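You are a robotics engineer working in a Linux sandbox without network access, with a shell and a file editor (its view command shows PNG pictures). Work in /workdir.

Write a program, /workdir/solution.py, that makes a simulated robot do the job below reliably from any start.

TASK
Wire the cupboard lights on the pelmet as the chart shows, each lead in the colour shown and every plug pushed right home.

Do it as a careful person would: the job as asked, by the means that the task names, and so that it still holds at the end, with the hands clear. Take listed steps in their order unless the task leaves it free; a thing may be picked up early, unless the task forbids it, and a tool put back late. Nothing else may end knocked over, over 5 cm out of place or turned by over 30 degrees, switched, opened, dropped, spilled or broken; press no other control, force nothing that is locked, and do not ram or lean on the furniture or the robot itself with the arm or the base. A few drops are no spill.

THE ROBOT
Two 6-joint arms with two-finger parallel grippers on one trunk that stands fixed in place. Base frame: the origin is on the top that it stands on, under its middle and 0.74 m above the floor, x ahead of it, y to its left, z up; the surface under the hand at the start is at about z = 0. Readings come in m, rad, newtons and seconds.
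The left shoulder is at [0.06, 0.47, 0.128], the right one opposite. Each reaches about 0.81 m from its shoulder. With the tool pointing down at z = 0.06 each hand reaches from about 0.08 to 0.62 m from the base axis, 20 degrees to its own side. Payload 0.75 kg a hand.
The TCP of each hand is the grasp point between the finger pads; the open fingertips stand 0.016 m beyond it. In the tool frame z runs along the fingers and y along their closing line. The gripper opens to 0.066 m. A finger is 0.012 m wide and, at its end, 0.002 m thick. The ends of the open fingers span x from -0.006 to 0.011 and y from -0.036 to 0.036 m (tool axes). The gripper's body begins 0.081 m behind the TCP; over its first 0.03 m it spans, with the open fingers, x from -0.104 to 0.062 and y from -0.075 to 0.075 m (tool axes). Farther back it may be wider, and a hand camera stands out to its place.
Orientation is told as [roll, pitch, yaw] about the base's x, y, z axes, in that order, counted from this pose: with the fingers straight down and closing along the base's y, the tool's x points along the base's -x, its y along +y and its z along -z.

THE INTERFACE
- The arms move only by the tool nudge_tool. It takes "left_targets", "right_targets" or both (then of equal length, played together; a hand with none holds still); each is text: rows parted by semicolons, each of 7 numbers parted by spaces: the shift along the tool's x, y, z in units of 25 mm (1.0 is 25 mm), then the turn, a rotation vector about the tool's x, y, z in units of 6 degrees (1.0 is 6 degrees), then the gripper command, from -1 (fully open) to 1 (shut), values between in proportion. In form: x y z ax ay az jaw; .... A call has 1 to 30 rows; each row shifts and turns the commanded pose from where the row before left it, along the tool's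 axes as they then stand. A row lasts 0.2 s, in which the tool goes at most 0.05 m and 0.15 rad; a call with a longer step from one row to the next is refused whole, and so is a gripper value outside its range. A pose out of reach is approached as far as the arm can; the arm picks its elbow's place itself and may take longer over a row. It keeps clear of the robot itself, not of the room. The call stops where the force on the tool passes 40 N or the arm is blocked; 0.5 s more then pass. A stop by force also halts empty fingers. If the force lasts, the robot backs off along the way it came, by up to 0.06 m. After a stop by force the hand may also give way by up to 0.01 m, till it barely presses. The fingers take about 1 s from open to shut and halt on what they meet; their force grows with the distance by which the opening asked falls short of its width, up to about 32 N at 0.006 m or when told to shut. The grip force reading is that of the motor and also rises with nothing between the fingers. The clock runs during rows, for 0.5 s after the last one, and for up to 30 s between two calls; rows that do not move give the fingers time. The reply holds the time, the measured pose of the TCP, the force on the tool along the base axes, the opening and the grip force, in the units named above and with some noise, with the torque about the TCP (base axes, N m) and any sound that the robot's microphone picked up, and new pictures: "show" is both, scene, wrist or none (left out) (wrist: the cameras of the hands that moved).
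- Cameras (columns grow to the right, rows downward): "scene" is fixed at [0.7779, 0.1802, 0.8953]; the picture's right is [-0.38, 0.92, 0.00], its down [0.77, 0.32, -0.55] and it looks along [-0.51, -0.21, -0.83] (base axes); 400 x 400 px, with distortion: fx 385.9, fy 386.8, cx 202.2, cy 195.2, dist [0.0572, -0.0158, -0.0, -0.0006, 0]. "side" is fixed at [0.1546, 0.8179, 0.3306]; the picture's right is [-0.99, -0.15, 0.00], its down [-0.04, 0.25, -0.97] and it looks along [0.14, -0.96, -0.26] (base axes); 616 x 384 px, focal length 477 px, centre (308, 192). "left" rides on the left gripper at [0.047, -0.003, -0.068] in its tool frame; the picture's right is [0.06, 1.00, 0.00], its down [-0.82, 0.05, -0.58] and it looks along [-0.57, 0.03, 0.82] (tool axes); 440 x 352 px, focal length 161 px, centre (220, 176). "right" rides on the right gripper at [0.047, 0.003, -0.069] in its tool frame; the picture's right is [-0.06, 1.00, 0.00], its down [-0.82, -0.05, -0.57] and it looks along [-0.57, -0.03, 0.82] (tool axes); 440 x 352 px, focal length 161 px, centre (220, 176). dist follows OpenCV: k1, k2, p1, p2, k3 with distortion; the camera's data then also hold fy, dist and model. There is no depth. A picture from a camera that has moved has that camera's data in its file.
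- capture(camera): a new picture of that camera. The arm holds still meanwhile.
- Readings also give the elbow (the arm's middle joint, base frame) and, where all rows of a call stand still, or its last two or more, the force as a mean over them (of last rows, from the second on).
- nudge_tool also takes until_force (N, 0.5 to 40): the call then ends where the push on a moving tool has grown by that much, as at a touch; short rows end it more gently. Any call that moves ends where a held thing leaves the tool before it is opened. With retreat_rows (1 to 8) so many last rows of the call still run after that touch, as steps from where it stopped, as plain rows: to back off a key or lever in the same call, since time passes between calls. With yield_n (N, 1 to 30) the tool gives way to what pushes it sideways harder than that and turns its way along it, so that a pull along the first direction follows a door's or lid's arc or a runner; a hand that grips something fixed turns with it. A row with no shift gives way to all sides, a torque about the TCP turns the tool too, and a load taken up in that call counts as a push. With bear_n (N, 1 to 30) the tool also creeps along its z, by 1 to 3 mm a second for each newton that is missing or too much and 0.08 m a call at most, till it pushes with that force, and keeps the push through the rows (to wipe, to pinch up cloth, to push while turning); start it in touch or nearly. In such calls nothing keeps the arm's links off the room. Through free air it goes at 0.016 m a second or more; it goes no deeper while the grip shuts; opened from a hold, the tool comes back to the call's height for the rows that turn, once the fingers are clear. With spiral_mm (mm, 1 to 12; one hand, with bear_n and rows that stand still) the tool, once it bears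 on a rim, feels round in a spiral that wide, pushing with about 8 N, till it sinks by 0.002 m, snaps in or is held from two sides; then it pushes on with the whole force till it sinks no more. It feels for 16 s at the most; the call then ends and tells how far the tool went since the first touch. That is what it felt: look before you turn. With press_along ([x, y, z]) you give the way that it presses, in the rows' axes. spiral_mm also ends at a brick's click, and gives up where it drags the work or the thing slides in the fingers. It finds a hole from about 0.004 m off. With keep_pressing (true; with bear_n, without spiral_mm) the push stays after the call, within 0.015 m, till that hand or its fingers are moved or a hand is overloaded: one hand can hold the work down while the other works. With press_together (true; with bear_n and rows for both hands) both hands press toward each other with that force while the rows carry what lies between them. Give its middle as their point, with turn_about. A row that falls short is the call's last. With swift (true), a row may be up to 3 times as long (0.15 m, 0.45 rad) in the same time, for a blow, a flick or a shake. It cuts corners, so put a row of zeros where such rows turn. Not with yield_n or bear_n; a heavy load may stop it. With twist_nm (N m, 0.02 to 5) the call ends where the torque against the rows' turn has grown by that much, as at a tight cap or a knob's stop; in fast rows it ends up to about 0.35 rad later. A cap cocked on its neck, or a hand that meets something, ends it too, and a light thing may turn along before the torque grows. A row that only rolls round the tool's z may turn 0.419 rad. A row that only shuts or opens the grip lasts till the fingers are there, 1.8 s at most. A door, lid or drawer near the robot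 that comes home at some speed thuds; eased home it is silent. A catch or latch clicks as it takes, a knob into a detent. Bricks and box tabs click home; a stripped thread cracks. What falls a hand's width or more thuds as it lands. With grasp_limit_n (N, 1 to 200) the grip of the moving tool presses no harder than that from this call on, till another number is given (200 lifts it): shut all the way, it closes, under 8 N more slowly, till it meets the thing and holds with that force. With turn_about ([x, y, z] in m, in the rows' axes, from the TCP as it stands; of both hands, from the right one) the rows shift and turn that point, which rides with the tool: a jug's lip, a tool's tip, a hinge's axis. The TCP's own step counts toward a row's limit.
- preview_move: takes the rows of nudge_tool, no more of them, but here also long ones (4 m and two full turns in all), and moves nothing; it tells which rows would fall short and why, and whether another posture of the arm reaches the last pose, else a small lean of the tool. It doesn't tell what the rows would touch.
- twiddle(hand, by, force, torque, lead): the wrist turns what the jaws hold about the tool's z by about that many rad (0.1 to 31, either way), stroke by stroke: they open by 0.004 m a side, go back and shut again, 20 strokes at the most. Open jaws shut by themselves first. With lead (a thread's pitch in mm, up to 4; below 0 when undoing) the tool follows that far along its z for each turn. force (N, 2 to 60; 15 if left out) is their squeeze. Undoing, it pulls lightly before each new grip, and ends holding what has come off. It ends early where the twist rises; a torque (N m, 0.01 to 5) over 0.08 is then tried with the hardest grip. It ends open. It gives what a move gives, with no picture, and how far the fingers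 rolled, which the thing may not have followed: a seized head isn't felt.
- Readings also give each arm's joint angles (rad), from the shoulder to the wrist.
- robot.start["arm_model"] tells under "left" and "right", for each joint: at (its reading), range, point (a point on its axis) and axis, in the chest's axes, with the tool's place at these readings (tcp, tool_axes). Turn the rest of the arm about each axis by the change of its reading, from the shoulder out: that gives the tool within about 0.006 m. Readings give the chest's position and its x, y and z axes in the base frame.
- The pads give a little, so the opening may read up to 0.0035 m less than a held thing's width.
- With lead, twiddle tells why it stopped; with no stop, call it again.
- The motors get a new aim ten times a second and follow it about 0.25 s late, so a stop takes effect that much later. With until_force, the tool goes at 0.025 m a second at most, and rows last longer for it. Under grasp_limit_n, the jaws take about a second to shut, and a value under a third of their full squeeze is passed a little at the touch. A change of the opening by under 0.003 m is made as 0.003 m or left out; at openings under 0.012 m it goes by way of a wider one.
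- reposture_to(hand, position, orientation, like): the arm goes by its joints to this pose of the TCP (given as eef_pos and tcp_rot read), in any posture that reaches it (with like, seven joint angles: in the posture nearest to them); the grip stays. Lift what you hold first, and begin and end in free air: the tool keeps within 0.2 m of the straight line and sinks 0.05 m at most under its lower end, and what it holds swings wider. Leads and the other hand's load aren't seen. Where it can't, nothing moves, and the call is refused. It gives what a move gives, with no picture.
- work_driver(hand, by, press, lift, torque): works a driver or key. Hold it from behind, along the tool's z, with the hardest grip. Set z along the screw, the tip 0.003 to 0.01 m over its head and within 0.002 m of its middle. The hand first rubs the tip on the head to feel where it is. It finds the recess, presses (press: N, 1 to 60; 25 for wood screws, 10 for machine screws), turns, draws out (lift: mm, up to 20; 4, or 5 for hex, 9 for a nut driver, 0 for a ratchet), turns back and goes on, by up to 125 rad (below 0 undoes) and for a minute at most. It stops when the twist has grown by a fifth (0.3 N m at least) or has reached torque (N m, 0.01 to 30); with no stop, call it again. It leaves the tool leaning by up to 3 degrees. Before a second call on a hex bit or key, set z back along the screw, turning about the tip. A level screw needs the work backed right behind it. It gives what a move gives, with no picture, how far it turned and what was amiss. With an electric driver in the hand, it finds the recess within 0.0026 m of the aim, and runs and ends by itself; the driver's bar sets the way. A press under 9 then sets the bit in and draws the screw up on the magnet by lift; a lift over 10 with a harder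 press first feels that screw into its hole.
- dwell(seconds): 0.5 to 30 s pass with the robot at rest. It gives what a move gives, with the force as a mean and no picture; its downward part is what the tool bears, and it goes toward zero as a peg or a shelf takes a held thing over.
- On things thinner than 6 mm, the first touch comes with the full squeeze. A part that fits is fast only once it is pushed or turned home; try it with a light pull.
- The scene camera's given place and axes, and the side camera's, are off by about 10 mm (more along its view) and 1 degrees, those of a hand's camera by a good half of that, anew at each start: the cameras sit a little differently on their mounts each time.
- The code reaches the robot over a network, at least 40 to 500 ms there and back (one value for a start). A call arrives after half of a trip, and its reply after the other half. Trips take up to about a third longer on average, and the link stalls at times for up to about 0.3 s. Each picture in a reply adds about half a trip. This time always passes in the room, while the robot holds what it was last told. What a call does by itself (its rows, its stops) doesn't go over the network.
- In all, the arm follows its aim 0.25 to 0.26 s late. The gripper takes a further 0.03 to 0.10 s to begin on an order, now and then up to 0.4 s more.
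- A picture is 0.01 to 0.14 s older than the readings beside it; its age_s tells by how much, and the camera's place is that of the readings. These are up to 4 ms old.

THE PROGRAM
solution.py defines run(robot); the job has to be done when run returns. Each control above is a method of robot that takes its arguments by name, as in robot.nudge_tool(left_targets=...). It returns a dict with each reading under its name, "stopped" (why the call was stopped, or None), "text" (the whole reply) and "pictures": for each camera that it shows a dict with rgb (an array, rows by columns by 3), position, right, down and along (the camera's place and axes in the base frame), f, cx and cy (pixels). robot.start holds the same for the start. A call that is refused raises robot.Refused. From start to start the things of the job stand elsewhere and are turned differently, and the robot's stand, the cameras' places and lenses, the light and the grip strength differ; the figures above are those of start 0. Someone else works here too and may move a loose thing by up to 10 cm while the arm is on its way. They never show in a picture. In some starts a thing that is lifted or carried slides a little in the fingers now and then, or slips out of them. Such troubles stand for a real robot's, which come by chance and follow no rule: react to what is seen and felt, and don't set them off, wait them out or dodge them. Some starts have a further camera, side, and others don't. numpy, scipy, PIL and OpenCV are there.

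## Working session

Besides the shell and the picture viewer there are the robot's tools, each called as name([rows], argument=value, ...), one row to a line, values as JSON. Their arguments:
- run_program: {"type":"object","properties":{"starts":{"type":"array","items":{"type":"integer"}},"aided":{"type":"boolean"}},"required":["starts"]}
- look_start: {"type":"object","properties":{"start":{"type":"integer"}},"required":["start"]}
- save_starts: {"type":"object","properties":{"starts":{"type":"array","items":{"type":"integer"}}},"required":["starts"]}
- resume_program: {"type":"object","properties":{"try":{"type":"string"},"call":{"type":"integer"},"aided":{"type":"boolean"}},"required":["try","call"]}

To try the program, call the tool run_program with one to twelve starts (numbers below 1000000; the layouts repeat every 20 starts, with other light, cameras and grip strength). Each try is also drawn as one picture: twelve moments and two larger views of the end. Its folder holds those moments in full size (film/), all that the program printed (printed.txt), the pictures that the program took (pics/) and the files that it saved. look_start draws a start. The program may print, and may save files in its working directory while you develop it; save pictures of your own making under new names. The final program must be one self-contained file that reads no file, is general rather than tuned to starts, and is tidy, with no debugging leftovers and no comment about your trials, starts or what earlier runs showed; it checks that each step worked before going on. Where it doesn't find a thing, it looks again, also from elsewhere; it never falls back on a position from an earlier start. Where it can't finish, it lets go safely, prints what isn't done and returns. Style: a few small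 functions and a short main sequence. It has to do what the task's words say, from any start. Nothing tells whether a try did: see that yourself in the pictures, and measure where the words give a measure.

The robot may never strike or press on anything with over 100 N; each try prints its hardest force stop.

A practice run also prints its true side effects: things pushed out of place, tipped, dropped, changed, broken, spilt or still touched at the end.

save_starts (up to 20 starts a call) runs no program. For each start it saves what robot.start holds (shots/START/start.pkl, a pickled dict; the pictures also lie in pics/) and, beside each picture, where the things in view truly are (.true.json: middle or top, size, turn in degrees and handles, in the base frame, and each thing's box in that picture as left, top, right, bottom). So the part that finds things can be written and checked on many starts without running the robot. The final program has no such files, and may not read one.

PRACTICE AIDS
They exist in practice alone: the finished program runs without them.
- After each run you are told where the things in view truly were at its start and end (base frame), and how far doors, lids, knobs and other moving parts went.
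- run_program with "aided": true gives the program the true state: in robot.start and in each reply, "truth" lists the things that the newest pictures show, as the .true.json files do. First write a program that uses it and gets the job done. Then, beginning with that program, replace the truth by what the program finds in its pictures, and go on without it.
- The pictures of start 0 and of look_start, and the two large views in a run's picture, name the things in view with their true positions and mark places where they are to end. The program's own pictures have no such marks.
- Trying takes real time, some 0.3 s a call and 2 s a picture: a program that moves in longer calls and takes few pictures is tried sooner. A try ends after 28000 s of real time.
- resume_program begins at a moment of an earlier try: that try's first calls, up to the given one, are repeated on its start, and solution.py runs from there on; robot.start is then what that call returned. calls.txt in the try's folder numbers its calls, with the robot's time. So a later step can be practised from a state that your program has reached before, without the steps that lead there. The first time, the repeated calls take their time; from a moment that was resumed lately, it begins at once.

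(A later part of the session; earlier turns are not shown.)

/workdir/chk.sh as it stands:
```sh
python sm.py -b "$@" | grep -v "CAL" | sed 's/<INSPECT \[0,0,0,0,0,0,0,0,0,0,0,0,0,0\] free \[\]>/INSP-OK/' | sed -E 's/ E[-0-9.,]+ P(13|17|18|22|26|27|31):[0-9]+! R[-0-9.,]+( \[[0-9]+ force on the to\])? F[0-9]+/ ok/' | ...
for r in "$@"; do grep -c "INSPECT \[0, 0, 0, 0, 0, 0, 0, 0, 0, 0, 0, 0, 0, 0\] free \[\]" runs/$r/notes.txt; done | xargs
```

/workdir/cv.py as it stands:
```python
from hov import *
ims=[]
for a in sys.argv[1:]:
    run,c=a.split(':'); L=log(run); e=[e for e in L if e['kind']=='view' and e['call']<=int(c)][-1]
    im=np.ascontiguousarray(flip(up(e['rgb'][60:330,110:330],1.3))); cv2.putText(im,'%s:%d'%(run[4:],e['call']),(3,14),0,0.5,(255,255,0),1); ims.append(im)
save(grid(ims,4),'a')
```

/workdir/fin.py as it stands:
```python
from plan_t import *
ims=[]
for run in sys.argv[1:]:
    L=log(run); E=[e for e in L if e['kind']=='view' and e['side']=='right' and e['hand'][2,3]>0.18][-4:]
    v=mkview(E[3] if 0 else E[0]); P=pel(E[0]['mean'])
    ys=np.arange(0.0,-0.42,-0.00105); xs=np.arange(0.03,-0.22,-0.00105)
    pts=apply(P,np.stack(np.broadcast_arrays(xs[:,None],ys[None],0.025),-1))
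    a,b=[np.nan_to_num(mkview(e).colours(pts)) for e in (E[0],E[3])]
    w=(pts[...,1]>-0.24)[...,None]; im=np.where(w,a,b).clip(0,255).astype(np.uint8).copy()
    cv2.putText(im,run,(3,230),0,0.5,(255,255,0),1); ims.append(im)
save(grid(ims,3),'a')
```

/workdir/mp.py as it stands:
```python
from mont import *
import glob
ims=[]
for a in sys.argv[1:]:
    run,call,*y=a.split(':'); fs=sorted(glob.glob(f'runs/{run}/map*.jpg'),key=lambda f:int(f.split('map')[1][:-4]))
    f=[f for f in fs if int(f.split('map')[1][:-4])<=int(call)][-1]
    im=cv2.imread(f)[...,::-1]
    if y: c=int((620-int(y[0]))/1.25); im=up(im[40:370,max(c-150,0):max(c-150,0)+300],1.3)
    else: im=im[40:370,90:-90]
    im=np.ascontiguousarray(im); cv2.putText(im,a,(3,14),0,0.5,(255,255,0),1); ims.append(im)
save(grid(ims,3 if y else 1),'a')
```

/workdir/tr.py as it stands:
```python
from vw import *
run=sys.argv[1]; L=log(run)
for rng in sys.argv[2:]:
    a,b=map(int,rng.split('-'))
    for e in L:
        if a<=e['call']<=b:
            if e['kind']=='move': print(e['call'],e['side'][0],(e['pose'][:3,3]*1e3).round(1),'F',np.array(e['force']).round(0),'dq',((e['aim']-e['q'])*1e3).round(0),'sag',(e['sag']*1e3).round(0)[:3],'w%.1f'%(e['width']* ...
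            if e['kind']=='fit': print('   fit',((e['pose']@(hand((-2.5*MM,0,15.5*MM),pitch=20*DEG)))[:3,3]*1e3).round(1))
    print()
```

run_program(starts=[80,81,82,84,86,88,89,90,91,95,97,99])

```text
start 80: the program ran to its end; ended at 1481 s after 616 calls; force stops 11, the hardest at 40 N; side effects: none; picture: runs/025_start80/film.png
truly, at the start (base frame, m): red lead middle [0.195, 0.293, 0.003]; red plug middle [0.311, 0.334, 0.007], turned -80.0 degrees; red plug middle [0.309, 0.275, 0.007], turned -82.0 degrees; blue lead middle [0.262, 0.228, 0.003]; blue plug middle [0.384, 0.231, 0.007], turned -101.0 degrees; blue plug middle [0.371, 0.177, 0.007], turned -101.0 degrees; red lead middle [0.264, 0.062, 0.003]; red plug middle [0.365, 0.125, 0.007], turned -71.0 degrees; red plug middle [0.383, 0.072, 0.007], turned -71.0 degrees; white lead middle [0.234, -0.048, 0.003]; white plug middle [0.349, -0.009, 0.007], turned -85.0 degrees; white plug middle [0.354, -0.065, 0.007], turned -85.0 degrees; white lead middle [0.277, -0.177, 0.004]; white plug middle [0.394, -0.156, 0.007], turned -92.0 degrees; white plug middle [0.394, -0.211, 0.007], turned -98.0 degrees; blue lead middle [0.243, -0.233, 0.003]
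truly, at the end (base frame, m): red lead middle [0.338, 0.24, 0.016]; red plug middle [0.452, 0.264, 0.034], turned -90.0 degrees; red plug middle [0.452, 0.198, 0.034], turned -90.0 degrees; blue lead middle [0.338, 0.067, 0.016]; blue plug middle [0.454, 0.096, 0.034], turned -90.0 degrees; blue plug middle [0.454, 0.033, 0.034], turned -90.0 degrees; red lead middle [0.348, 0.052, 0.016]; red plug middle [0.451, 0.162, 0.034], turned -89.0 degrees; red plug middle [0.452, -0.054, 0.034], turned -90.0 degrees; white lead middle [0.338, -0.05, 0.015]; white plug middle [0.454, -0.003, 0.034], turned -90.0 degrees; white plug middle [0.454, -0.09, 0.034], turned -90.0 degrees; white lead middle [0.338, -0.167, 0.016]; white plug middle [0.454, -0.126, 0.034], turned -90.0 degrees; white plug middle [0.454, -0.213, 0.034], turned -90.0 degrees; blue lead middle [0.338, -0.274, 0.015]
calls 616 robot s 1481 real s 2813

start 81: the program ran to its end; ended at 1336 s after 577 calls; force stops 10, the hardest at 45 N; side effects: none; picture: runs/025_start81/film.png
truly, at the start (base frame, m): red lead middle [0.181, 0.303, 0.003]; red plug middle [0.273, 0.379, 0.007], turned -64.0 degrees; red plug middle [0.297, 0.329, 0.007], turned -64.0 degrees; blue lead middle [0.096, 0.204, 0.004]; blue plug middle [0.207, 0.253, 0.007], turned -79.0 degrees; blue plug middle [0.217, 0.198, 0.007], turned -79.0 degrees; red lead middle [0.167, 0.165, 0.003]; red plug middle [0.284, 0.141, 0.007], turned -115.0 degrees; red plug middle [0.26, 0.09, 0.007], turned -115.0 degrees; white lead middle [0.161, -0.036, 0.003]; white plug middle [0.274, 0.009, 0.007], turned -82.0 degrees; white plug middle [0.282, -0.046, 0.007], turned -82.0 degrees; white lead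 middle [0.176, -0.159, 0.003]; white plug middle [0.288, -0.11, 0.007], turned -79.0 degrees; white plug middle [0.297, -0.165, 0.007], turned -80.0 degrees; blue lead middle [0.103, -0.23, 0.003]
truly, at the end (base frame, m): red lead middle [0.238, 0.274, 0.015]; red plug middle [0.351, 0.314, 0.033], turned -90.0 degrees; red plug middle [0.352, 0.248, 0.034], turned -90.0 degrees; blue lead middle [0.238, 0.108, 0.017]; blue plug middle [0.354, 0.146, 0.034], turned -90.0 degrees; blue plug middle [0.354, 0.083, 0.034], turned -90.0 degrees; red lead middle [0.247, 0.102, 0.016]; red plug middle [0.351, 0.212, 0.033], turned -89.0 degrees; red plug middle [0.352, -0.004, 0.034], turned -90.0 degrees; white lead middle [0.238, 0.008, 0.015]; white plug middle [0.354, 0.047, 0.034], turned -90.0 degrees; white plug middle [0.354, -0.04, 0.034], turned -90.0 degrees; white lead middle [0.238, -0.116, 0.016]; white plug middle [0.354, -0.076, 0.034], turned -90.0 degrees; white plug middle [0.354, -0.163, 0.034], turned -90.0 degrees; blue lead middle [0.238, -0.225, 0.015]
calls 577 robot s 1336 real s 2492

start 82: the program ran to its end; ended at 1212 s after 579 calls; force stops 8, the hardest at 40 N; side effects: none; picture: runs/025_start82/film.png
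truly, at the start (base frame, m): red lead middle [0.277, 0.446, 0.003]; red plug middle [0.397, 0.444, 0.007], turned -105.0 degrees; red plug middle [0.382, 0.389, 0.007], turned -105.0 degrees; blue lead middle [0.178, 0.233, 0.003]; blue plug middle [0.299, 0.225, 0.007], turned -108.0 degrees; blue plug middle [0.282, 0.171, 0.007], turned -108.0 degrees; red lead middle [0.284, 0.197, 0.004]; red plug middle [0.401, 0.2, 0.007], turned -100.0 degrees; red plug middle [0.391, 0.145, 0.007], turned -100.0 degrees; white lead middle [0.259, 0.011, 0.003]; white plug middle [0.365, 0.07, 0.007], turned -74.0 degrees; white plug middle [0.38, 0.016, 0.007], turned -74.0 degrees; white lead middle [0.299, -0.101, 0.003]; white plug middle [0.411, -0.056, 0.007], turned -85.0 degrees; white plug middle [0.417, -0.112, 0.007], turned -85.0 degrees; blue lead middle [0.203, -0.129, 0.003]
truly, at the end (base frame, m): red lead middle [0.337, 0.325, 0.016]; red plug middle [0.451, 0.364, 0.033], turned -90.0 degrees; red plug middle [0.452, 0.298, 0.034], turned -90.0 degrees; blue lead middle [0.338, 0.159, 0.016]; blue plug middle [0.454, 0.196, 0.034], turned -90.0 degrees; blue plug middle [0.454, 0.133, 0.034], turned -90.0 degrees; red lead middle [0.379, 0.148, 0.043]; red plug middle [0.452, 0.262, 0.034], turned -90.0 degrees; red plug middle [0.452, 0.046, 0.034], turned -90.0 degrees; white lead middle [0.338, 0.05, 0.016]; white plug middle [0.454, 0.097, 0.034], turned -90.0 degrees; white plug middle [0.454, 0.01, 0.034], turned -90.0 degrees; white lead middle [0.34, -0.076, 0.015]; white plug middle [0.454, -0.026, 0.034], turned -90.0 degrees; white plug middle [0.454, -0.113, 0.034], turned -90.0 degrees; blue lead middle [0.339, -0.168, 0.015]
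calls 579 robot s 1212 real s 2446

start 84: the program ran to its end; ended at 1099 s after 585 calls; force stops 12, the hardest at 40 N; side effects: none; picture: runs/025_start84/film.png
truly, at the start (base frame, m): red lead middle [0.255, 0.301, 0.003]; red plug middle [0.367, 0.346, 0.007], turned -74.0 degrees; red plug middle [0.371, 0.292, 0.007], turned -82.0 degrees; blue lead middle [0.254, 0.204, 0.003]; blue plug middle [0.37, 0.233, 0.007], turned -88.0 degrees; blue plug middle [0.374, 0.177, 0.007], turned -95.0 degrees; red lead middle [0.227, 0.103, 0.003]; red plug middle [0.339, 0.144, 0.007], turned -83.0 degrees; red plug middle [0.345, 0.089, 0.007], turned -83.0 degrees; white lead middle [0.272, -0.009, 0.003]; white plug middle [0.385, 0.035, 0.007], turned -82.0 degrees; white plug middle [0.393, -0.02, 0.007], turned -82.0 degrees; white lead middle [0.215, -0.101, 0.003]; white plug middle [0.334, -0.081, 0.007], turned -94.0 degrees; white plug middle [0.33, -0.137, 0.007], turned -94.0 degrees; blue lead middle [0.227, -0.23, 0.003]
truly, at the end (base frame, m): red lead middle [0.338, 0.275, 0.016]; red plug middle [0.452, 0.314, 0.034], turned -90.0 degrees; red plug middle [0.452, 0.248, 0.034], turned -90.0 degrees; blue lead middle [0.338, 0.108, 0.017]; blue plug middle [0.454, 0.146, 0.034], turned -90.0 degrees; blue plug middle [0.454, 0.083, 0.034], turned -90.0 degrees; red lead middle [0.348, 0.102, 0.017]; red plug middle [0.452, 0.212, 0.034], turned -90.0 degrees; red plug middle [0.452, -0.004, 0.034], turned -90.0 degrees; white lead middle [0.338, 0.0, 0.015]; white plug middle [0.454, 0.047, 0.034], turned -90.0 degrees; white plug middle [0.454, -0.04, 0.034], turned -90.0 degrees; white lead middle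 [0.338, -0.115, 0.016]; white plug middle [0.454, -0.076, 0.034], turned -90.0 degrees; white plug middle [0.454, -0.163, 0.034], turned -90.0 degrees; blue lead middle [0.338, -0.225, 0.015]
calls 585 robot s 1099 real s 2187

start 86: the program ran to its end; ended at 1318 s after 654 calls; force stops 19, the hardest at 46 N; side effects: none; picture: runs/025_start86/film.png
truly, at the start (base frame, m): red lead middle [0.156, 0.3, 0.003]; red plug middle [0.267, 0.344, 0.007], turned -82.0 degrees; red plug middle [0.274, 0.288, 0.007], turned -82.0 degrees; blue lead middle [0.234, 0.234, 0.003]; blue plug middle [0.346, 0.282, 0.007], turned -80.0 degrees; blue plug middle [0.356, 0.226, 0.007], turned -80.0 degrees; red lead middle [0.19, 0.097, 0.003]; red plug middle [0.299, 0.145, 0.007], turned -80.0 degrees; red plug middle [0.309, 0.09, 0.007], turned -80.0 degrees; white lead middle [0.215, -0.024, 0.003]; white plug middle [0.321, 0.035, 0.007], turned -74.0 degrees; white plug middle [0.336, -0.019, 0.007], turned -74.0 degrees; white lead middle [0.217, -0.125, 0.003]; white plug middle [0.331, -0.087, 0.007], turned -85.0 degrees; white plug middle [0.337, -0.143, 0.007], turned -85.0 degrees; blue lead middle [0.209, -0.259, 0.003]
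truly, at the end (base frame, m): red lead middle [0.287, 0.275, 0.016]; red plug middle [0.402, 0.314, 0.034], turned -90.0 degrees; red plug middle [0.401, 0.248, 0.033], turned -90.0 degrees; blue lead middle [0.287, 0.108, 0.016]; blue plug middle [0.404, 0.146, 0.034], turned -90.0 degrees; blue plug middle [0.404, 0.083, 0.034], turned -90.0 degrees; red lead middle [0.298, 0.103, 0.017]; red plug middle [0.402, 0.212, 0.034], turned -90.0 degrees; red plug middle [0.402, -0.004, 0.034], turned -90.0 degrees; white lead middle [0.288, 0.0, 0.015]; white plug middle [0.404, 0.047, 0.034], turned -90.0 degrees; white plug middle [0.404, -0.04, 0.034], turned -90.0 degrees; white lead middle [0.288, -0.122, 0.016]; white plug middle [0.404, -0.076, 0.034], turned -90.0 degrees; white plug middle [0.404, -0.163, 0.034], turned -90.0 degrees; blue lead middle [0.288, -0.226, 0.015]
calls 654 robot s 1318 real s 2514

start 88: the program ran to its end; ended at 1301 s after 672 calls; force stops 7, the hardest at 43 N; side effects: none; picture: runs/025_start88/film.png
truly, at the start (base frame, m): red lead middle [0.193, 0.296, 0.003]; red plug middle [0.311, 0.313, 0.007], turned -96.0 degrees; red plug middle [0.306, 0.257, 0.007], turned -96.0 degrees; blue lead middle [0.162, 0.095, 0.003]; blue plug middle [0.278, 0.121, 0.007], turned -90.0 degrees; blue plug middle [0.282, 0.063, 0.007], turned -90.0 degrees; red lead middle [0.238, 0.043, 0.003]; red plug middle [0.343, 0.087, 0.007], turned -88.0 degrees; red plug middle [0.362, 0.032, 0.007], turned -81.0 degrees; white lead middle [0.233, -0.058, 0.003]; white plug middle [0.359, -0.048, 0.007], turned -93.0 degrees; white plug middle [0.339, -0.101, 0.007], turned -97.0 degrees; white lead middle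 [0.237, -0.145, 0.003]; white plug middle [0.353, -0.151, 0.007], turned -107.0 degrees; white plug middle [0.346, -0.207, 0.007], turned -110.0 degrees; blue lead middle [0.205, -0.267, 0.003]
truly, at the end (base frame, m): red lead middle [0.287, 0.226, 0.017]; red plug middle [0.402, 0.264, 0.034], turned -90.0 degrees; red plug middle [0.402, 0.198, 0.034], turned -90.0 degrees; blue lead middle [0.289, 0.057, 0.017]; blue plug middle [0.404, 0.096, 0.034], turned -90.0 degrees; blue plug middle [0.404, 0.033, 0.034], turned -90.0 degrees; red lead middle [0.298, 0.055, 0.017]; red plug middle [0.402, 0.162, 0.034], turned -90.0 degrees; red plug middle [0.402, -0.054, 0.034], turned -90.0 degrees; white lead middle [0.288, -0.043, 0.015]; white plug middle [0.404, -0.003, 0.034], turned -90.0 degrees; white plug middle [0.404, -0.09, 0.034], turned -90.0 degrees; white lead middle [0.288, -0.165, 0.016]; white plug middle [0.404, -0.126, 0.034], turned -90.0 degrees; white plug middle [0.404, -0.213, 0.034], turned -90.0 degrees; blue lead middle [0.289, -0.269, 0.015]
calls 672 robot s 1301 real s 2652

start 89: the program ran to its end; ended at 1299 s after 578 calls; force stops 9, the hardest at 40 N; side effects: none; picture: runs/025_start89/film.png
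truly, at the start (base frame, m): red lead middle [0.272, 0.421, 0.003]; red plug middle [0.39, 0.403, 0.007], turned -112.0 degrees; red plug middle [0.368, 0.351, 0.007], turned -112.0 degrees; blue lead middle [0.221, 0.185, 0.003]; blue plug middle [0.314, 0.262, 0.007], turned -62.0 degrees; blue plug middle [0.34, 0.212, 0.007], turned -62.0 degrees; red lead middle [0.216, 0.073, 0.003]; red plug middle [0.335, 0.059, 0.007], turned -112.0 degrees; red plug middle [0.314, 0.006, 0.007], turned -111.0 degrees; white lead middle [0.281, -0.01, 0.003]; white plug middle [0.401, 0.009, 0.007], turned -95.0 degrees; white plug middle [0.397, -0.047, 0.007], turned -95.0 degrees; white lead middle [0.246, -0.136, 0.003]; white plug middle [0.358, -0.091, 0.007], turned -82.0 degrees; white plug middle [0.367, -0.146, 0.007], turned -85.0 degrees; blue lead middle [0.294, -0.164, 0.003]
truly, at the end (base frame, m): red lead middle [0.338, 0.276, 0.017]; red plug middle [0.452, 0.314, 0.034], turned -90.0 degrees; red plug middle [0.452, 0.248, 0.034], turned -90.0 degrees; blue lead middle [0.338, 0.116, 0.015]; blue plug middle [0.454, 0.146, 0.034], turned -90.0 degrees; blue plug middle [0.454, 0.083, 0.034], turned -90.0 degrees; red lead middle [0.347, 0.105, 0.018]; red plug middle [0.452, 0.212, 0.034], turned -90.0 degrees; red plug middle [0.452, -0.004, 0.034], turned -90.0 degrees; white lead middle [0.338, -0.004, 0.015]; white plug middle [0.454, 0.047, 0.034], turned -90.0 degrees; white plug middle [0.454, -0.04, 0.034], turned -90.0 degrees; white lead middle [0.34, -0.136, 0.016]; white plug middle [0.454, -0.076, 0.034], turned -90.0 degrees; white plug middle [0.454, -0.163, 0.034], turned -90.0 degrees; blue lead middle [0.338, -0.221, 0.015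]
calls 578 robot s 1299 real s 2452

start 90: the program ran to its end; ended at 1245 s after 583 calls; force stops 10, the hardest at 40 N; side effects: none; picture: runs/025_start90/film.png
truly, at the start (base frame, m): red lead middle [0.28, 0.411, 0.003]; red plug middle [0.399, 0.408, 0.007], turned -105.0 degrees; red plug middle [0.384, 0.354, 0.007], turned -105.0 degrees; blue lead middle [0.234, 0.249, 0.003]; blue plug middle [0.338, 0.311, 0.007], turned -73.0 degrees; blue plug middle [0.355, 0.258, 0.007], turned -73.0 degrees; red lead middle [0.289, 0.168, 0.003]; red plug middle [0.408, 0.178, 0.007], turned -99.0 degrees; red plug middle [0.4, 0.123, 0.007], turned -99.0 degrees; white lead middle [0.292, 0.057, 0.004]; white plug middle [0.413, 0.067, 0.007], turned -98.0 degrees; white plug middle [0.405, 0.012, 0.007], turned -98.0 degrees; white lead middle [0.278, -0.011, 0.003]; white plug middle [0.389, -0.06, 0.007], turned -127.0 degrees; white plug middle [0.356, -0.105, 0.007], turned -127.0 degrees; blue lead middle [0.296, -0.246, 0.003]
truly, at the end (base frame, m): red lead middle [0.338, 0.325, 0.016]; red plug middle [0.452, 0.364, 0.034], turned -90.0 degrees; red plug middle [0.452, 0.298, 0.034], turned -90.0 degrees; blue lead middle [0.338, 0.158, 0.017]; blue plug middle [0.454, 0.196, 0.034], turned -90.0 degrees; blue plug middle [0.454, 0.133, 0.034], turned -90.0 degrees; red lead middle [0.348, 0.152, 0.017]; red plug middle [0.452, 0.262, 0.034], turned -90.0 degrees; red plug middle [0.452, 0.046, 0.034], turned -90.0 degrees; white lead middle [0.338, 0.057, 0.016]; white plug middle [0.454, 0.097, 0.034], turned -90.0 degrees; white plug middle [0.454, 0.01, 0.034], turned -90.0 degrees; white lead middle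 [0.338, -0.066, 0.016]; white plug middle [0.454, -0.026, 0.034], turned -90.0 degrees; white plug middle [0.454, -0.113, 0.034], turned -90.0 degrees; blue lead middle [0.338, -0.174, 0.015]
calls 583 robot s 1245 real s 2366

start 91: the program ran to its end; ended at 1213 s after 610 calls; force stops 9, the hardest at 40 N; side effects: none; picture: runs/025_start91/film.png
truly, at the start (base frame, m): red lead middle [0.247, 0.342, 0.003]; red plug middle [0.363, 0.372, 0.007], turned -89.0 degrees; red plug middle [0.364, 0.316, 0.007], turned -89.0 degrees; blue lead middle [0.263, 0.24, 0.004]; blue plug middle [0.385, 0.253, 0.007], turned -100.0 degrees; blue plug middle [0.377, 0.198, 0.007], turned -99.0 degrees; red lead middle [0.301, 0.193, 0.003]; red plug middle [0.409, 0.143, 0.007], turned -128.0 degrees; red plug middle [0.374, 0.1, 0.007], turned -128.0 degrees; white lead middle [0.27, 0.008, 0.003]; white plug middle [0.391, 0.007, 0.007], turned -104.0 degrees; white plug middle [0.377, -0.047, 0.007], turned -104.0 degrees; white lead middle [0.244, -0.082, 0.003]; white plug middle [0.363, -0.109, 0.007], turned -116.0 degrees; white plug middle [0.338, -0.159, 0.007], turned -116.0 degrees; blue lead middle [0.239, -0.297, 0.003]
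truly, at the end (base frame, m): red lead middle [0.338, 0.275, 0.016]; red plug middle [0.452, 0.314, 0.034], turned -90.0 degrees; red plug middle [0.452, 0.248, 0.034], turned -90.0 degrees; blue lead middle [0.338, 0.108, 0.017]; blue plug middle [0.454, 0.146, 0.034], turned -90.0 degrees; blue plug middle [0.454, 0.083, 0.034], turned -90.0 degrees; red lead middle [0.348, 0.102, 0.017]; red plug middle [0.452, 0.212, 0.034], turned -90.0 degrees; red plug middle [0.452, -0.004, 0.034], turned -90.0 degrees; white lead middle [0.338, 0.007, 0.016]; white plug middle [0.454, 0.047, 0.034], turned -90.0 degrees; white plug middle [0.454, -0.04, 0.034], turned -90.0 degrees; white lead middle [0.338, -0.116, 0.016]; white plug middle [0.454, -0.076, 0.034], turned -90.0 degrees; white plug middle [0.454, -0.163, 0.034], turned -90.0 degrees; blue lead middle [0.338, -0.225, 0.015]
calls 610 robot s 1213 real s 2348

start 95: the program ran to its end; ended at 1092 s after 572 calls; force stops 10, the hardest at 40 N; side effects: none; picture: runs/025_start95/film.png
truly, at the start (base frame, m): red lead middle [0.274, 0.332, 0.003]; red plug middle [0.366, 0.409, 0.007], turned -64.0 degrees; red plug middle [0.391, 0.358, 0.007], turned -64.0 degrees; blue lead middle [0.255, 0.173, 0.003]; blue plug middle [0.361, 0.239, 0.007], turned -68.0 degrees; blue plug middle [0.372, 0.187, 0.007], turned -70.0 degrees; red lead middle [0.201, 0.013, 0.004]; red plug middle [0.311, 0.064, 0.007], turned -76.0 degrees; red plug middle [0.319, 0.009, 0.007], turned -81.0 degrees; white lead middle [0.281, 0.089, 0.004]; white plug middle [0.398, 0.099, 0.007], turned -101.0 degrees; white plug middle [0.398, 0.042, 0.007], turned -99.0 degrees; white lead middle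 [0.288, -0.035, 0.003]; white plug middle [0.406, -0.06, 0.007], turned -116.0 degrees; white plug middle [0.383, -0.111, 0.007], turned -115.0 degrees; blue lead middle [0.254, -0.236, 0.003]
truly, at the end (base frame, m): red lead middle [0.337, 0.276, 0.016]; red plug middle [0.452, 0.314, 0.034], turned -90.0 degrees; red plug middle [0.452, 0.248, 0.034], turned -90.0 degrees; blue lead middle [0.338, 0.124, 0.015]; blue plug middle [0.454, 0.146, 0.034], turned -90.0 degrees; blue plug middle [0.454, 0.083, 0.034], turned -90.0 degrees; red lead middle [0.35, 0.09, 0.017]; red plug middle [0.452, 0.212, 0.034], turned -90.0 degrees; red plug middle [0.452, -0.004, 0.034], turned -90.0 degrees; white lead middle [0.347, 0.039, 0.018]; white plug middle [0.454, 0.047, 0.034], turned -90.0 degrees; white plug middle [0.454, -0.04, 0.034], turned -90.0 degrees; white lead middle [0.338, -0.123, 0.016]; white plug middle [0.454, -0.076, 0.034], turned -90.0 degrees; white plug middle [0.454, -0.163, 0.034], turned -90.0 degrees; blue lead middle [0.338, -0.227, 0.015]
calls 572 robot s 1092 real s 2144

start 97: the program ran to its end; ended at 1161 s after 590 calls; force stops 9, the hardest at 40 N; side effects: none; picture: runs/025_start97/film.png
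truly, at the start (base frame, m): red lead middle [0.23, 0.252, 0.004]; red plug middle [0.336, 0.307, 0.007], turned -74.0 degrees; red plug middle [0.346, 0.258, 0.007], turned -78.0 degrees; blue lead middle [0.24, 0.178, 0.004]; blue plug middle [0.36, 0.195, 0.007], turned -89.0 degrees; blue plug middle [0.355, 0.142, 0.007], turned -97.0 degrees; red lead middle [0.3, 0.059, 0.003]; red plug middle [0.419, 0.071, 0.007], turned -98.0 degrees; red plug middle [0.411, 0.015, 0.007], turned -98.0 degrees; white lead middle [0.263, -0.084, 0.003]; white plug middle [0.379, -0.05, 0.007], turned -87.0 degrees; white plug middle [0.382, -0.106, 0.007], turned -87.0 degrees; white lead middle [0.244, -0.186, 0.003]; white plug middle [0.362, -0.155, 0.007], turned -88.0 degrees; white plug middle [0.362, -0.211, 0.007], turned -89.0 degrees; blue lead middle [0.192, -0.258, 0.003]
truly, at the end (base frame, m): red lead middle [0.348, 0.193, 0.018]; red plug middle [0.452, 0.264, 0.034], turned -90.0 degrees; red plug middle [0.452, 0.198, 0.034], turned -90.0 degrees; blue lead middle [0.34, 0.085, 0.017]; blue plug middle [0.454, 0.096, 0.034], turned -90.0 degrees; blue plug middle [0.454, 0.033, 0.034], turned -90.0 degrees; red lead middle [0.348, 0.053, 0.016]; red plug middle [0.452, 0.162, 0.034], turned -90.0 degrees; red plug middle [0.452, -0.054, 0.034], turned -90.0 degrees; white lead middle [0.339, -0.052, 0.013]; white plug middle [0.454, -0.003, 0.034], turned -90.0 degrees; white plug middle [0.454, -0.09, 0.034], turned -90.0 degrees; white lead middle [0.338, -0.166, 0.016]; white plug middle [0.454, -0.126, 0.034], turned -90.0 degrees; white plug middle [0.454, -0.213, 0.034], turned -90.0 degrees; blue lead middle [0.338, -0.275, 0.015]
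calls 590 robot s 1161 real s 2366

start 99: the program ran to its end; ended at 1328 s after 678 calls; force stops 11, the hardest at 42 N; side effects: none; picture: runs/025_start99/film.png
truly, at the start (base frame, m): red lead middle [0.114, 0.221, 0.004]; red plug middle [0.214, 0.287, 0.007], turned -70.0 degrees; red plug middle [0.232, 0.234, 0.007], turned -70.0 degrees; blue lead middle [0.194, 0.21, 0.003]; blue plug middle [0.304, 0.262, 0.007], turned -78.0 degrees; blue plug middle [0.316, 0.207, 0.007], turned -78.0 degrees; red lead middle [0.167, 0.122, 0.003]; red plug middle [0.287, 0.155, 0.007], turned -83.0 degrees; red plug middle [0.278, 0.099, 0.007], turned -84.0 degrees; white lead middle [0.158, 0.047, 0.003]; white plug middle [0.273, 0.036, 0.007], turned -111.0 degrees; white plug middle [0.266, -0.017, 0.007], turned -111.0 degrees; white lead middle [0.117, -0.126, 0.003]; white plug middle [0.23, -0.081, 0.007], turned -81.0 degrees; white plug middle [0.238, -0.136, 0.007], turned -81.0 degrees; blue lead middle [0.099, -0.241, 0.004]
truly, at the end (base frame, m): red lead middle [0.241, 0.276, 0.018]; red plug middle [0.352, 0.314, 0.034], turned -90.0 degrees; red plug middle [0.351, 0.248, 0.033], turned -90.0 degrees; blue lead middle [0.238, 0.129, 0.016]; blue plug middle [0.353, 0.146, 0.034], turned -91.0 degrees; blue plug middle [0.354, 0.083, 0.034], turned -91.0 degrees; red lead middle [0.248, 0.105, 0.014]; red plug middle [0.352, 0.212, 0.034], turned -89.0 degrees; red plug middle [0.352, -0.004, 0.034], turned -90.0 degrees; white lead middle [0.238, 0.008, 0.016]; white plug middle [0.354, 0.047, 0.034], turned -90.0 degrees; white plug middle [0.354, -0.04, 0.034], turned -90.0 degrees; white lead middle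 [0.238, -0.124, 0.016]; white plug middle [0.354, -0.076, 0.034], turned -90.0 degrees; white plug middle [0.354, -0.163, 0.034], turned -90.0 degrees; blue lead middle [0.238, -0.237, 0.015]
calls 678 robot s 1328 real s 2652
```

```bash
cd /workdir && R=$(ls runs | grep ^025_) && sh chk.sh $R | sed -E 's/ \[[0-9]+ (force on the to|arm was blocked)\]/*/g' | grep -v -E "^[0-9]+ [rwb]\([-0-9,]+\)>[0-9]+[lr][0-9]+( [ck]0.[0-9]+)* E[-0-9.,]+( P[0-9]+:[0-9]+\*)* P[0-9]+:[0-9]+! R[-0-9.,]+\*? F[0-9]+( INSP-OK)?$"; grep -c slack runs/025_*/notes.txt | xargs; python fin.py $R
```

```text
== 025_start80
339 r(380,71,18)>6r0 T1.0 ok
486 r(365,141,30)>1l0 c0.55 w12.9 k1.24 <500 tow 250,123,250,151,15> w2.4
554 r(247,115,-66)>1l0 s0.42 ok INSP-OK
== 025_start81
400 b(216,-217,-6)>11r0 E1.3,0,-1 P7:1 E3.3,-1,-0 P22:10* P26:14! R0.4,-1.2,-0.5* F14
== 025_start82
446 w(306,-329,-78)>13r0 T1.0 ok
517 b(334,213,36)>3l0 k1.22 ok INSP-OK
== 025_start84
154 b(341,-272,-24)>12r0 s0.48 ok
258 r(340,148,36)>2l0 L-1,4,-3 ok
== 025_start86
320 w(384,-402,-54)>13r0 [320 lies too near t] <326 tow 363,-374,332,-394,15> w1.7
422 b(355,234,12)>4l0 E1.6,-1,-1 P26:10* P31:10* P35:10* P40:14 ok
== 025_start88
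198 r(346,89,0)>2l0 T1.0 ok
341 b(283,68,0)>4l0 k0.33 E1.1,-4,0 P7:1 E0.6,-1,2 P7:1 E2.8,-0,-0 P22:10* P26:10* P31:15! R1.7,-0.5,0.4* F15
394 b(271,123,24)>3l0 T1.0 c0.37 k1.19 <409 tow 236,99,221,138,23> w2.3
465 w(244,-289,-12)>9r0 c0.37 <479 tow 182,-276,181,-304,16> w1.7
== 025_start89
== 025_start90
== 025_start91
518 w(439,-395,-54)>13r0 [518 lies too near t] <524 tow 417,-368,388,-390,28> w1.4
== 025_start95
440 r(323,91,60)>2l0 k1.12 ok
== 025_start97
48 w(383,-50,6)>5r5 E1.0,2,-1 P7:1 E0.7,3,1 P7:1 ok
135 r(414,18,0)>6r0 L-0,2,4 k0.51 ok
458 b(310,-311,-24)>12r0 s0.48 ok
528 w(380,-416,-48)>13r0 T1.0 ok INSP-OK
== 025_start99
361 r(278,180,6)>1l0 c0.54 k0.82 <376 tow 195,183,195,220,30> w2.7*
397 r(256,154,-48)>1l0 c0.58 k1.10 <412 tow 181,215,142,213,16> w1.2
502 w(209,-299,-30)>9r0 c0.31 <516 tow 144,-264,129,-292,15> w1.8
537 w(130,-287,6)>9r0 E2.2,0,-1 P13:2 ok
581 w(182,-366,-78)>13r0 c0.25 H1.15:0,-0,0,5° ok*
616 r(144,195,-48)>1l0 s0.42 E2.6,0,-1 P17:10! R1.9,-0.2,-2.1* F11 INSP-OK
1 1 1 1 1 1 1 1 1 1 1 1
runs/025_start80/notes.txt:9 runs/025_start81/notes.txt:13 runs/025_start82/notes.txt:7 runs/025_start84/notes.txt:12 runs/025_start86/notes.txt:16 runs/025_start88/notes.txt:8 runs/025_start89/notes.txt:9 runs/025_start90/notes.txt:8 runs/025_start91/notes.txt:9 runs/025_start95/notes.txt:10 runs/025_start97/notes.txt:9 runs/025_start99/notes.txt:12
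```

View /workdir/v/a.png

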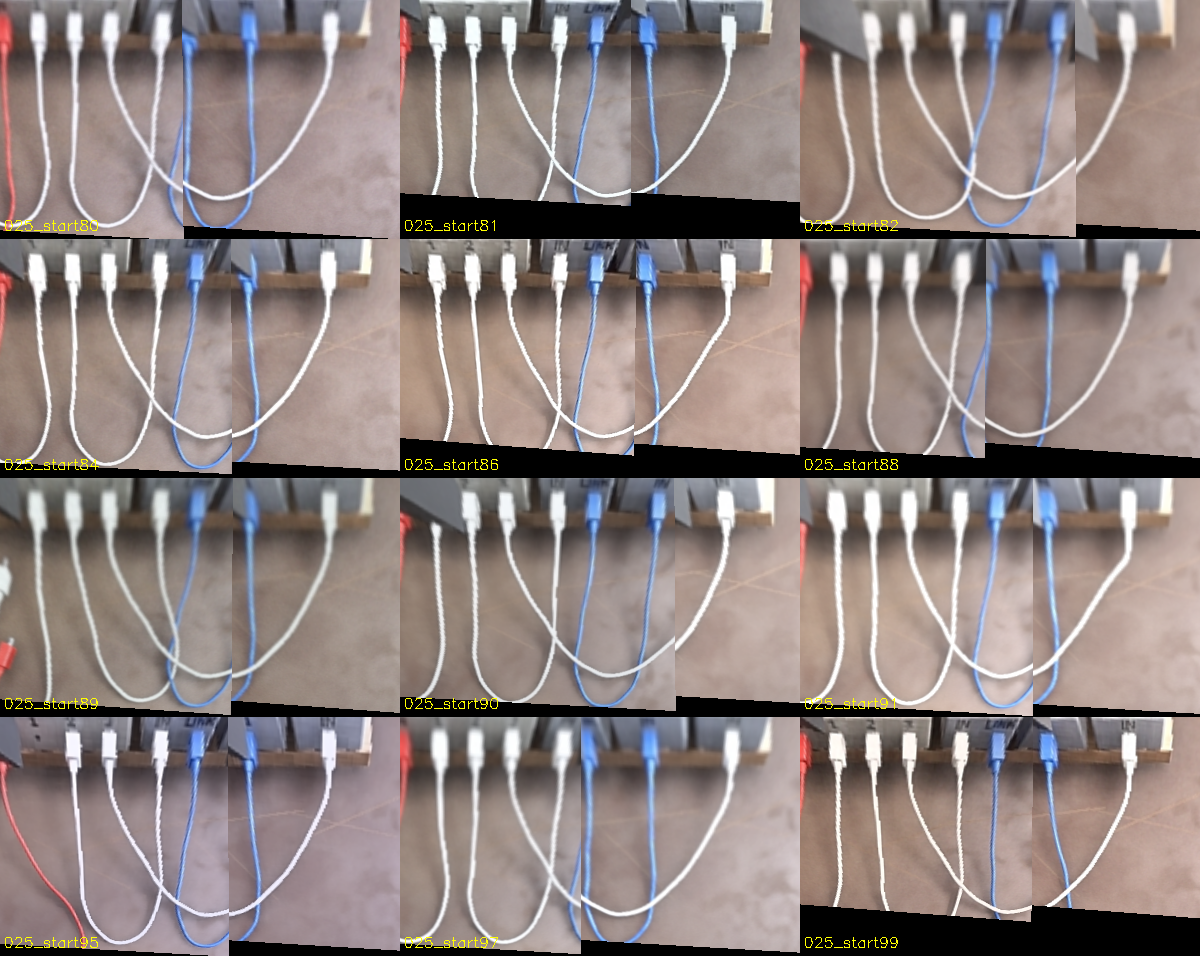

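```bash
cd /workdir && awk '$1>=436 && $1<=470' runs/025_start86/notes.txt | cut -c1-200 | grep -v "^[0-9]* \(red\|blue\|white\|fit\|plan\)" | head -50; python tr.py 025_start86 441-452; echo; awk '$1>=376 && $1<=386' runs/025_start99/notes.txt | cut -c1-200;  python tr.py 025_start99 378-386; for r in runs/025_*; do grep -A1 slack $r/notes.txt | grep -v "^--" | paste - - | grep -v -E "force on|blocked" | cut -c1-100; done
```

```text
438 entry 0.0 [ 1.569 -0.874 -1.292]
439 press 7 [ 4.683 -0.188 -1.738] False
440 press 13 [ 8.068 -0.081 -1.438] False
441 press 17.5 [ 9.06   0.082 -1.274] False
442 press 22.0 [ 9.559 -0.02  -1.274] False
443 press 26.5 [ 9.758 -0.369 -1.573] False
444 NOTE slack 0.07060165912202315
444    >> stopped in row 4 (left hand): the force on the tool passed its limit at 40 N (the readings are from after the stop); the commanded pose is now the measured one ['stopped in row 4 (left hand)
444 SETBACK stopped in row 4 (left hand): the force on the tool passed its limit at 40 N (the readings are from after the stop); the commanded pose is now the measured one
444 press 31.0 [ 9.857 -0.596 -1.775] False
445 NOTE slack 0.07324576074841978
445    >> stopped in row 5 (left hand): the force on the tool passed its limit at 46 N (the readings are from after the stop); the commanded pose is now the measured one ['stopped in row 5 (left hand)
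445 SETBACK stopped in row 5 (left hand): the force on the tool passed its limit at 46 N (the readings are from after the stop); the commanded pose is now the measured one
445 press 35.5 [10.152 -0.81  -1.78 ] False
446 NOTE slack 0.07261727470125492
446    >> stopped in row 4 (left hand): the force on the tool passed its limit at 46 N (the readings are from after the stop); the commanded pose is now the measured one ['stopped in row 4 (left hand)
446 SETBACK stopped in row 4 (left hand): the force on the tool passed its limit at 46 N (the readings are from after the stop); the commanded pose is now the measured one
446 press 40.0 [14.195 -0.491 -0.632] False
453 entry 0.0 [ 1.34  -0.939 -0.022]
454 press 7 [ 5.473  0.131 -1.173] False
455 press 13 [ 8.811  0.32  -0.957] False
456 press 17.5 [10.192  0.18  -0.885] False
457 press 22.0 [10.859 -0.051 -0.852] False
458 press 26.5 [11.053 -0.353 -0.861] False
459    >> None ['heard: snap']
459 press 31.0 [14.685 -0.184 -0.546] True
460 relaxed [ 1.414 -0.873 -0.987]
461 NOTE slack 0.07485198886632666
461    >> stopped in row 6 (left hand): the force on the tool passed its limit at 40 N (the readings are from after the stop); the commanded pose is now the measured one ['stopped in row 6 (left hand)
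461 SETBACK stopped in row 6 (left hand): the force on the tool passed its limit at 40 N (the readings are from after the stop); the commanded pose is now the measured one
461 press 33.0 [14.449 -0.305 -0.407] True
441 l [394.5  87.5  46. ] F [-24.   8.   1.] dq [-109.  -10.  -22.  -41.  -17.    5.] sag [ -0. -13.  -8.] w11.8
442 l [395.   87.4  46. ] F [-27.   7.   5.] dq [-110.  -12.  -29.  -45.  -26.   -8.] sag [ -0. -13.  -8.] w11.8
443 l [395.2  87.1  45.7] F [-34.  17.   6.] dq [-111.  -15.  -35.  -48.  -37.  -19.] sag [ -0. -13.  -8.] w12.0
444 l [395.3  87.   45.5] F [-2.  4. -3.] dq [ -0. -13.  -8.  -3.  -1.   2.] sag [ -0. -13.  -8.] w12.0
445 l [395.6  86.9  45.5] F [-3.  4. -1.] dq [ -0. -13.  -8.  -3.  -1.   2.] sag [ -0. -13.  -8.] w12.0
446 l [399.6  87.7  46.5] F [ 3.  1. -4.] dq [ -0. -13.  -8.  -3.  -1.   2.] sag [ -0. -13.  -8.] w12.0
447 l [399.6  87.8  46.5] F [ 1.  0. -3.] dq [ -1. -14.  -7.  -2.  -3.   1.] sag [ -0. -13.  -8.] w11.8
448 l [365.1  85.9  41.4] F [ 5. -7. -2.] dq [ -6. -30.  -0. -11. -12.  -1.] sag [ -0. -13.  -8.] w12.0
449 l [373.3  86.7  46.4] F [-0. -2. -3.] dq [ -9. -27. -12. -11. -17.  -6.] sag [ -3. -16.  -8.] w12.0
450 l [373.4  86.5  46.7] F [ 0. -2. -3.] dq [ -9. -26. -12. -12. -16.  -7.] sag [ -6. -17.  -6.] w12.0
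   fit [375.7  86.7  49.1]
451 l [381.2  85.7  49.7] F [-2.  3.  2.] dq [ -9.  -4. -16. -11.  -9.  -4.] sag [ -6. -17.  -6.] w12.0
452 l [383.1  86.4  48.8] F [-4.  6.  0.] dq [-11.  -4. -15. -10. -10.  -4.] sag [ -6. -15.  -8.] w12.0


376    >> None ['head pan, tilt: [-0.103, 1.047]']
376 NOTE tow [195. 183.] [195. 220.] [30.358]
377    >> None ['head pan, tilt: [-0.103, 1.047]']
378    >> None ['head pan, tilt: [-0.103, 1.047]']
378    err [-0.493 -0.596  0.802]
379    >> None ['head pan, tilt: [-0.103, 1.047]']
379    err [ 0.456 -0.451  1.53 ]
380    >> None ['head pan, tilt: [-0.103, 1.047]']
380    err [ 0.39  -0.703  1.533]
381    >> None ['head pan, tilt: [-0.103, 1.047]']
381    err [ 0.292 -0.703  1.433]
382    >> None ['head pan, tilt: [-0.103, 1.047]']
382 width 0.0027
383    >> None ['head pan, tilt: [-0.103, 1.047]']
384 NOTE slack 0.08314902431227193
384    >> stopped in row 11 (left hand): the force on the tool passed its limit at 42 N (the readings are from after the stop); the commanded pose is now the measured one ['head pan, tilt: [-0.103, 1.
384 SETBACK stopped in row 11 (left hand): the force on the tool passed its limit at 42 N (the readings are from after the stop); the commanded pose is now the measured one
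385    >> None ['head pan, tilt: [-0.103, 1.047]']
386    >> None ['head pan, tilt: [-0.103, 1.047]']
378 l [194.7 181.7  21.3] F [-2.  5. -0.] dq [ -1.  -0. -13.   2.   0.  -4.] sag [-2. -9. -8.] w26.7
379 l [195.7 181.8  18.1] F [-4.  6.  4.] dq [ -6.   3. -13.   2.  -1.  -5.] sag [-3. -8. -8.] w26.7
380 l [195.6 181.5  18.1] F [-3.  7.  6.] dq [ 2.  3. -9. -3. -7.  5.] sag [-3. -6. -7.] w26.4
381 l [195.5 181.5  18. ] F [-4.  7. 12.] dq [ 2.  7. -0. -3. -6.  4.] sag [-2. -5. -7.] w26.4
382 l [192.4 177.   17.6] F [-2. -1.  6.] dq [-9.  2.  5. -8.  1.  1.] sag [-2. -3. -7.] w2.7
383 l [193.3 178.7  22.8] F [-0.  0. -5.] dq [ -5. -21. -12.   4.   2.  -5.] sag [-2. -3. -7.] w2.4
384 l [192.1 204.1  43.3] F [ 6. -0.  0.] dq [-2. -6. -6.  2.  1. -3.] sag [-2. -6. -6.] w2.4
385 l [192.1 203.7  43.3] F [ 7. -0. -1.] dq [-2. -7. -5.  2.  0. -4.] sag [-2. -6. -6.] w2.4
386 l [195.2 204.5  43.5] F [ 2. -3.  0.] dq [ 6. -7. -5.  9.  3. -3.] sag [-2. -6. -6.] w27.6

207 NOTE slack 0.04300109571235046	207 press 7 [ 5.024 -0.637 -0.346] False
```

```bash
cd /workdir && cat prs.py; python prs.py 02
```

```text
import sys,re,glob,os
def nums(s): return [float(x) for x in re.findall(r'-?\d+\.?\d*(?:e-?\d+)?',s)]
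for d in sorted(sum([glob.glob('runs/'+a+'*') for a in sys.argv[1:]],[])):
    if not os.path.exists(d+'/notes.txt'): continue
    R={}
    for l in open(d+'/notes.txt'):
        w=l.split()
        if len(w)<2: continue
        if w[0]=='STEP': n=nums(l); s=int(n[4]); side=w[-2][0]
        elif w[1]=='press':
            f=nums(' '.join(w[2:]))[0]
            if 'True' in l: R.setdefault(s,''); R[s]+='%d'%f+side
            elif f>=35: R.setdefault(s,''); R[s]+='x'
    print(d[5:].ljust(12),' '.join(R.get(s,'-').ljust(5) for s in range(14)))
020_start21  18l   23l   18l   13l   18l   18l   18l   23r   18r   18r   18r   18r   27r   23r  
020_start23  -     -     -     -     23l   23l   18l   18r   23r   18r   27r   23r   27r   23r  
020_start25  18l   18l   18l   18l   23l   18l   18l   18r   18r   -     -     -     -     -    
020_start27  23l   23l   18l   18l   23l   23l   18r   27r   23r   18r   27r   18r   27r   31r  
020_start28  13l   18l   18l   xxxx18l 23l   13r   18r   18r   18r   23r   27r   27r   23r   23r  
020_start29  18l   23l   18l   23l   23l   18r   23r   18r   13r   23r   18r   23r   27r   23r  
020_start32  23l   23l   23l   23l   18l   23l   23l   18r   18r   18r   27r   27r   27r   23r  
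020_start35  13l   18l   23l   23l   18l   23l   13r   18l   18r   27r   18r   18r   23r   27r  
020_start38  23l   23l   23l   18l   18l   23l   18l   18r   18r   18r   18r   18r   27r   18r  
020_start39  -     -     -     -     -     -     13r   23r   27r   13r   23r   18r   18r   23r  
021_start40  23l   18l   27l   23l   xxxx  23r   13r   xx27r 27r   23r   18r   27r   23r   23r  
021_start43  23l   23l   18l   18l   35l   18l   23r   27r   18r   23r   18r   23r   27r   27r  
021_start45  18l   18l   23l   18l   18l   13l   13l   23r   18r   13r   18r   18r   27r   23r  
021_start49  27l   23l   23l   27l   23l   23l   18r   18r   23r   23r   23r   23r   27r   27r  
021_start55  18l   18l   18l   23l   23l   23l   18r   23r   27r   23r   23r   23r   27r   27r  
021_start59  23l   18l   18l   23l   xx27l 35l   -     18r   23r   18r   23r   -     23r   23r  
022_start42  18l   23l   18l   18l   23l   23l   23l   27l   23r   18r   23r   23r   31r   23r  
022_start44  23l   18l   18l   18l   23l   23l   18l   23r   18r   23r   27r   23r   27r   18r  
022_start46  23l   18l   18l   18l   27l   18l   13l   23r   13r   27r   18r   23r   18r   31r  
022_start48  23l   18l   13l   18l   23l   23r   18r   23r   23r   23r   23r   23r   31r   31r  
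022_start50  23l   27l   18l   27l   23l   18l   23l   23l   23r   27r   23r   27r   23r   31r  
022_start51  23l   18l   13l   23l   23l   23l   18l   23r   23r   23r   23r   23r   31r   27r  
022_start54  23l   18l   23l   27l   23l   27l   18l   18r   27r   27r   31r   31r   23r   27r  
022_start56  13l   18l   23l   18l   18l   23l   13l   23r   18r   23r   18r   23r   27r   23r  
022_start57  23l   18l   18l   23l   23l   23r   13r   27r   23r   23r   23r   27r   23r   31r  
022_start69  27l   23l   18l   23l   18l18l 18l   18l   23r   27r   23r   23r   27r   23r   23r  
023_start50  27l20l32l 23l20l32l 23l20l32l -     -     -     -     -     -     -     -     -     -     -    
023_start56  18l20l32l 13l20l32l 23l20l32l -     -     -     -     -     -     -     -     -     -     -    
024_start60  22l31l 17l31l 17l31l 26l31l 17l31l 22r31r 13r31r 17r31r 26r31r 17r31r 22r31r 22r31r 26r31r -    
024_start61  22l31l 17l31l 13l31l 17l31l 17l31l 17l31l 17l31l 22r31r 17r31r 17r31r 31r33r 26r31r 22r31r 17r31r
024_start62  17l31l 26l31l 17l31l 22l31l 22l31l 22l31l 13l31l 13l31l 22r31r 26r31r 31r33r 35r37r 31r33r 26r31r
024_start63  26l31l 17l31l 17l31l 22l31l 22l31l 17l31l 22l31l 17r31r 26r31r 22r31r 22r31r 17r31r 22r31r 31r33r
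024_start65  13l31l 22l31l 13l31l 17l31l 17l31l 13l31l 13l31l 17r31r 22r31r 22r31r 22r31r 22r31r 22r31r 22r31r
024_start67  22l31l 17l31l 22l31l 22l31l 17l31l 22l31l 13r31r 22r31r 17r31r 26r31r 17r31r 26r31r 26r31r 31r33r
024_start68  22l31l 17l31l 17l31l 22l31l 35l37l 35r37r 13r31r 17r31r 17r31r 22r31r 22r31r 26r31r 26r31r 22r31r
024_start72  22l31l 13l31l 13l31l 17l31l 26l31l 31l33l 13l31l 22r31r 17r31r 22r31r 26r31r 26r31r 26r31r 22r31r
024_start73  22l31l 22l31l 17l31l 17l31l 22l31l 17l31l x40l42l 22r31r 22r31r 35r37r 26r31r 26r31r 22r31r 22r31r
024_start75  26l31l 17l31l 17l31l 22l31l 26l31l 22l31l 22r31r 22r31r 17r31r 13r31r 22r31r 26r31r 26r31r 22r31r
024_start78  26l31l 17l31l 17l31l 26l31l 17l31l 17l31l 13l31l 13r31r 13r31r 13r31r 22r31r 26r31r 26r31r 22r31r
024_start79  17l31l 22l31l 17l31l 17l31l 22l31l 17l31l 17l31l 17r31r 17r31r 22r31r 22r31r 17r31r 22r31r22r31r 31r33r
025_start80  22l31l 17l31l 26l31l 31l33l 26l31l 17r31r 22r31r 22r31r 17r31r 22r31r 22r31r 26r31r 22r31r 22r31r
025_start81  22l31l 13l31l 22l31l 22l31l 22l31l 22l31l 17l31l 22r31r 22r31r 17r31r 22r31r 26r31r 26r31r 22r31r
025_start82  22l31l 22l31l 17l31l 17l31l 22l31l 31l33l 13l31l 22l31l 17r31r 22r31r 22r31r 26r31r 26r31r 26r31r
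025_start84  26l31l 26l31l 17l31l 26l31l 22l31l 17l31l 13l31l 22r31r 17r31r 26r31r 26r31r 22r31r 22r31r 22r31r
025_start86  17l31l 26l31l 17l31l 22l31l xx31l33l x40l42l 35l37l 17r31r 22r31r 26r31r 22r31r 26r31r 22r31r 26r31r
025_start88  22l31l 22l31l 17l31l 22l31l 31l33l 22r31r 17r31r 22r31r 22r31r 22r31r 22r31r 26r31r 22r31r 26r31r
025_start89  22l31l 22l31l 26l31l 22l31l 22l31l 17l31l 22l31l 17r31r 17r31r 17r31r 17r31r 22r31r 26r31r 22r31r
025_start90  17l31l 17l31l 17l31l 22l31l 26l31l 22l31l 17l31l 22l31l 22r31r 17r31r 31r33r 31r33r 26r31r 22r31r
025_start91  13l31l 17l31l 22l31l 17l31l 17l31l 22l31l 13l31l 22r31r 26r31r 26r31r 17r31r 26r31r 26r31r 26r31r
025_start95  17l31l 17l31l 22l31l 22l31l 22l31l 17l31l 17r31r 17l31l 22r31r 22r31r 22r31r 31r33r 31r33r 26r31r
025_start97  13l31l 17l31l 22l31l 26l31l 22l31l 22r31r 22r31r 26r31r 22r31r 22r31r 22r31r 26r31r 22r31r 17r31r
025_start99  13l31l 17l31l 17l31l 17l31l 26l31l 22l31l 17l31l 17r31r 17r31r 22r31r 22r31r 22r31r 17r31r 17r31r
```

```bash
cd /workdir && python mp.py 025_start99:361:200 025_start99:397:200 025_start99:430:200; cp v/a.png v/b.png; python cv.py 025_start99:364 025_start99:376 025_start99:400 025_start99:412; grep "^384 " runs/025_start99/notes.txt | cut -c1-600; sed -n '384,386p' runs/025_start99/calls.txt | cut -c1-400
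```

```text
384 NOTE slack 0.08314902431227193
384    >> stopped in row 11 (left hand): the force on the tool passed its limit at 42 N (the readings are from after the stop); the commanded pose is now the measured one ['head pan, tilt: [-0.103, 1.047]', 'stopped in row 11 (left hand): the force on the tool passed its limit at 42 N (the readings are from after the stop); the commanded pose is now the measured one']
384 SETBACK stopped in row 11 (left hand): the force on the tool passed its limit at 42 N (the readings are from after the stop); the commanded pose is now the measured one
384 766.3 s nudge_tool
385 767.7 s nudge_tool
386 770.1 s nudge_tool
```

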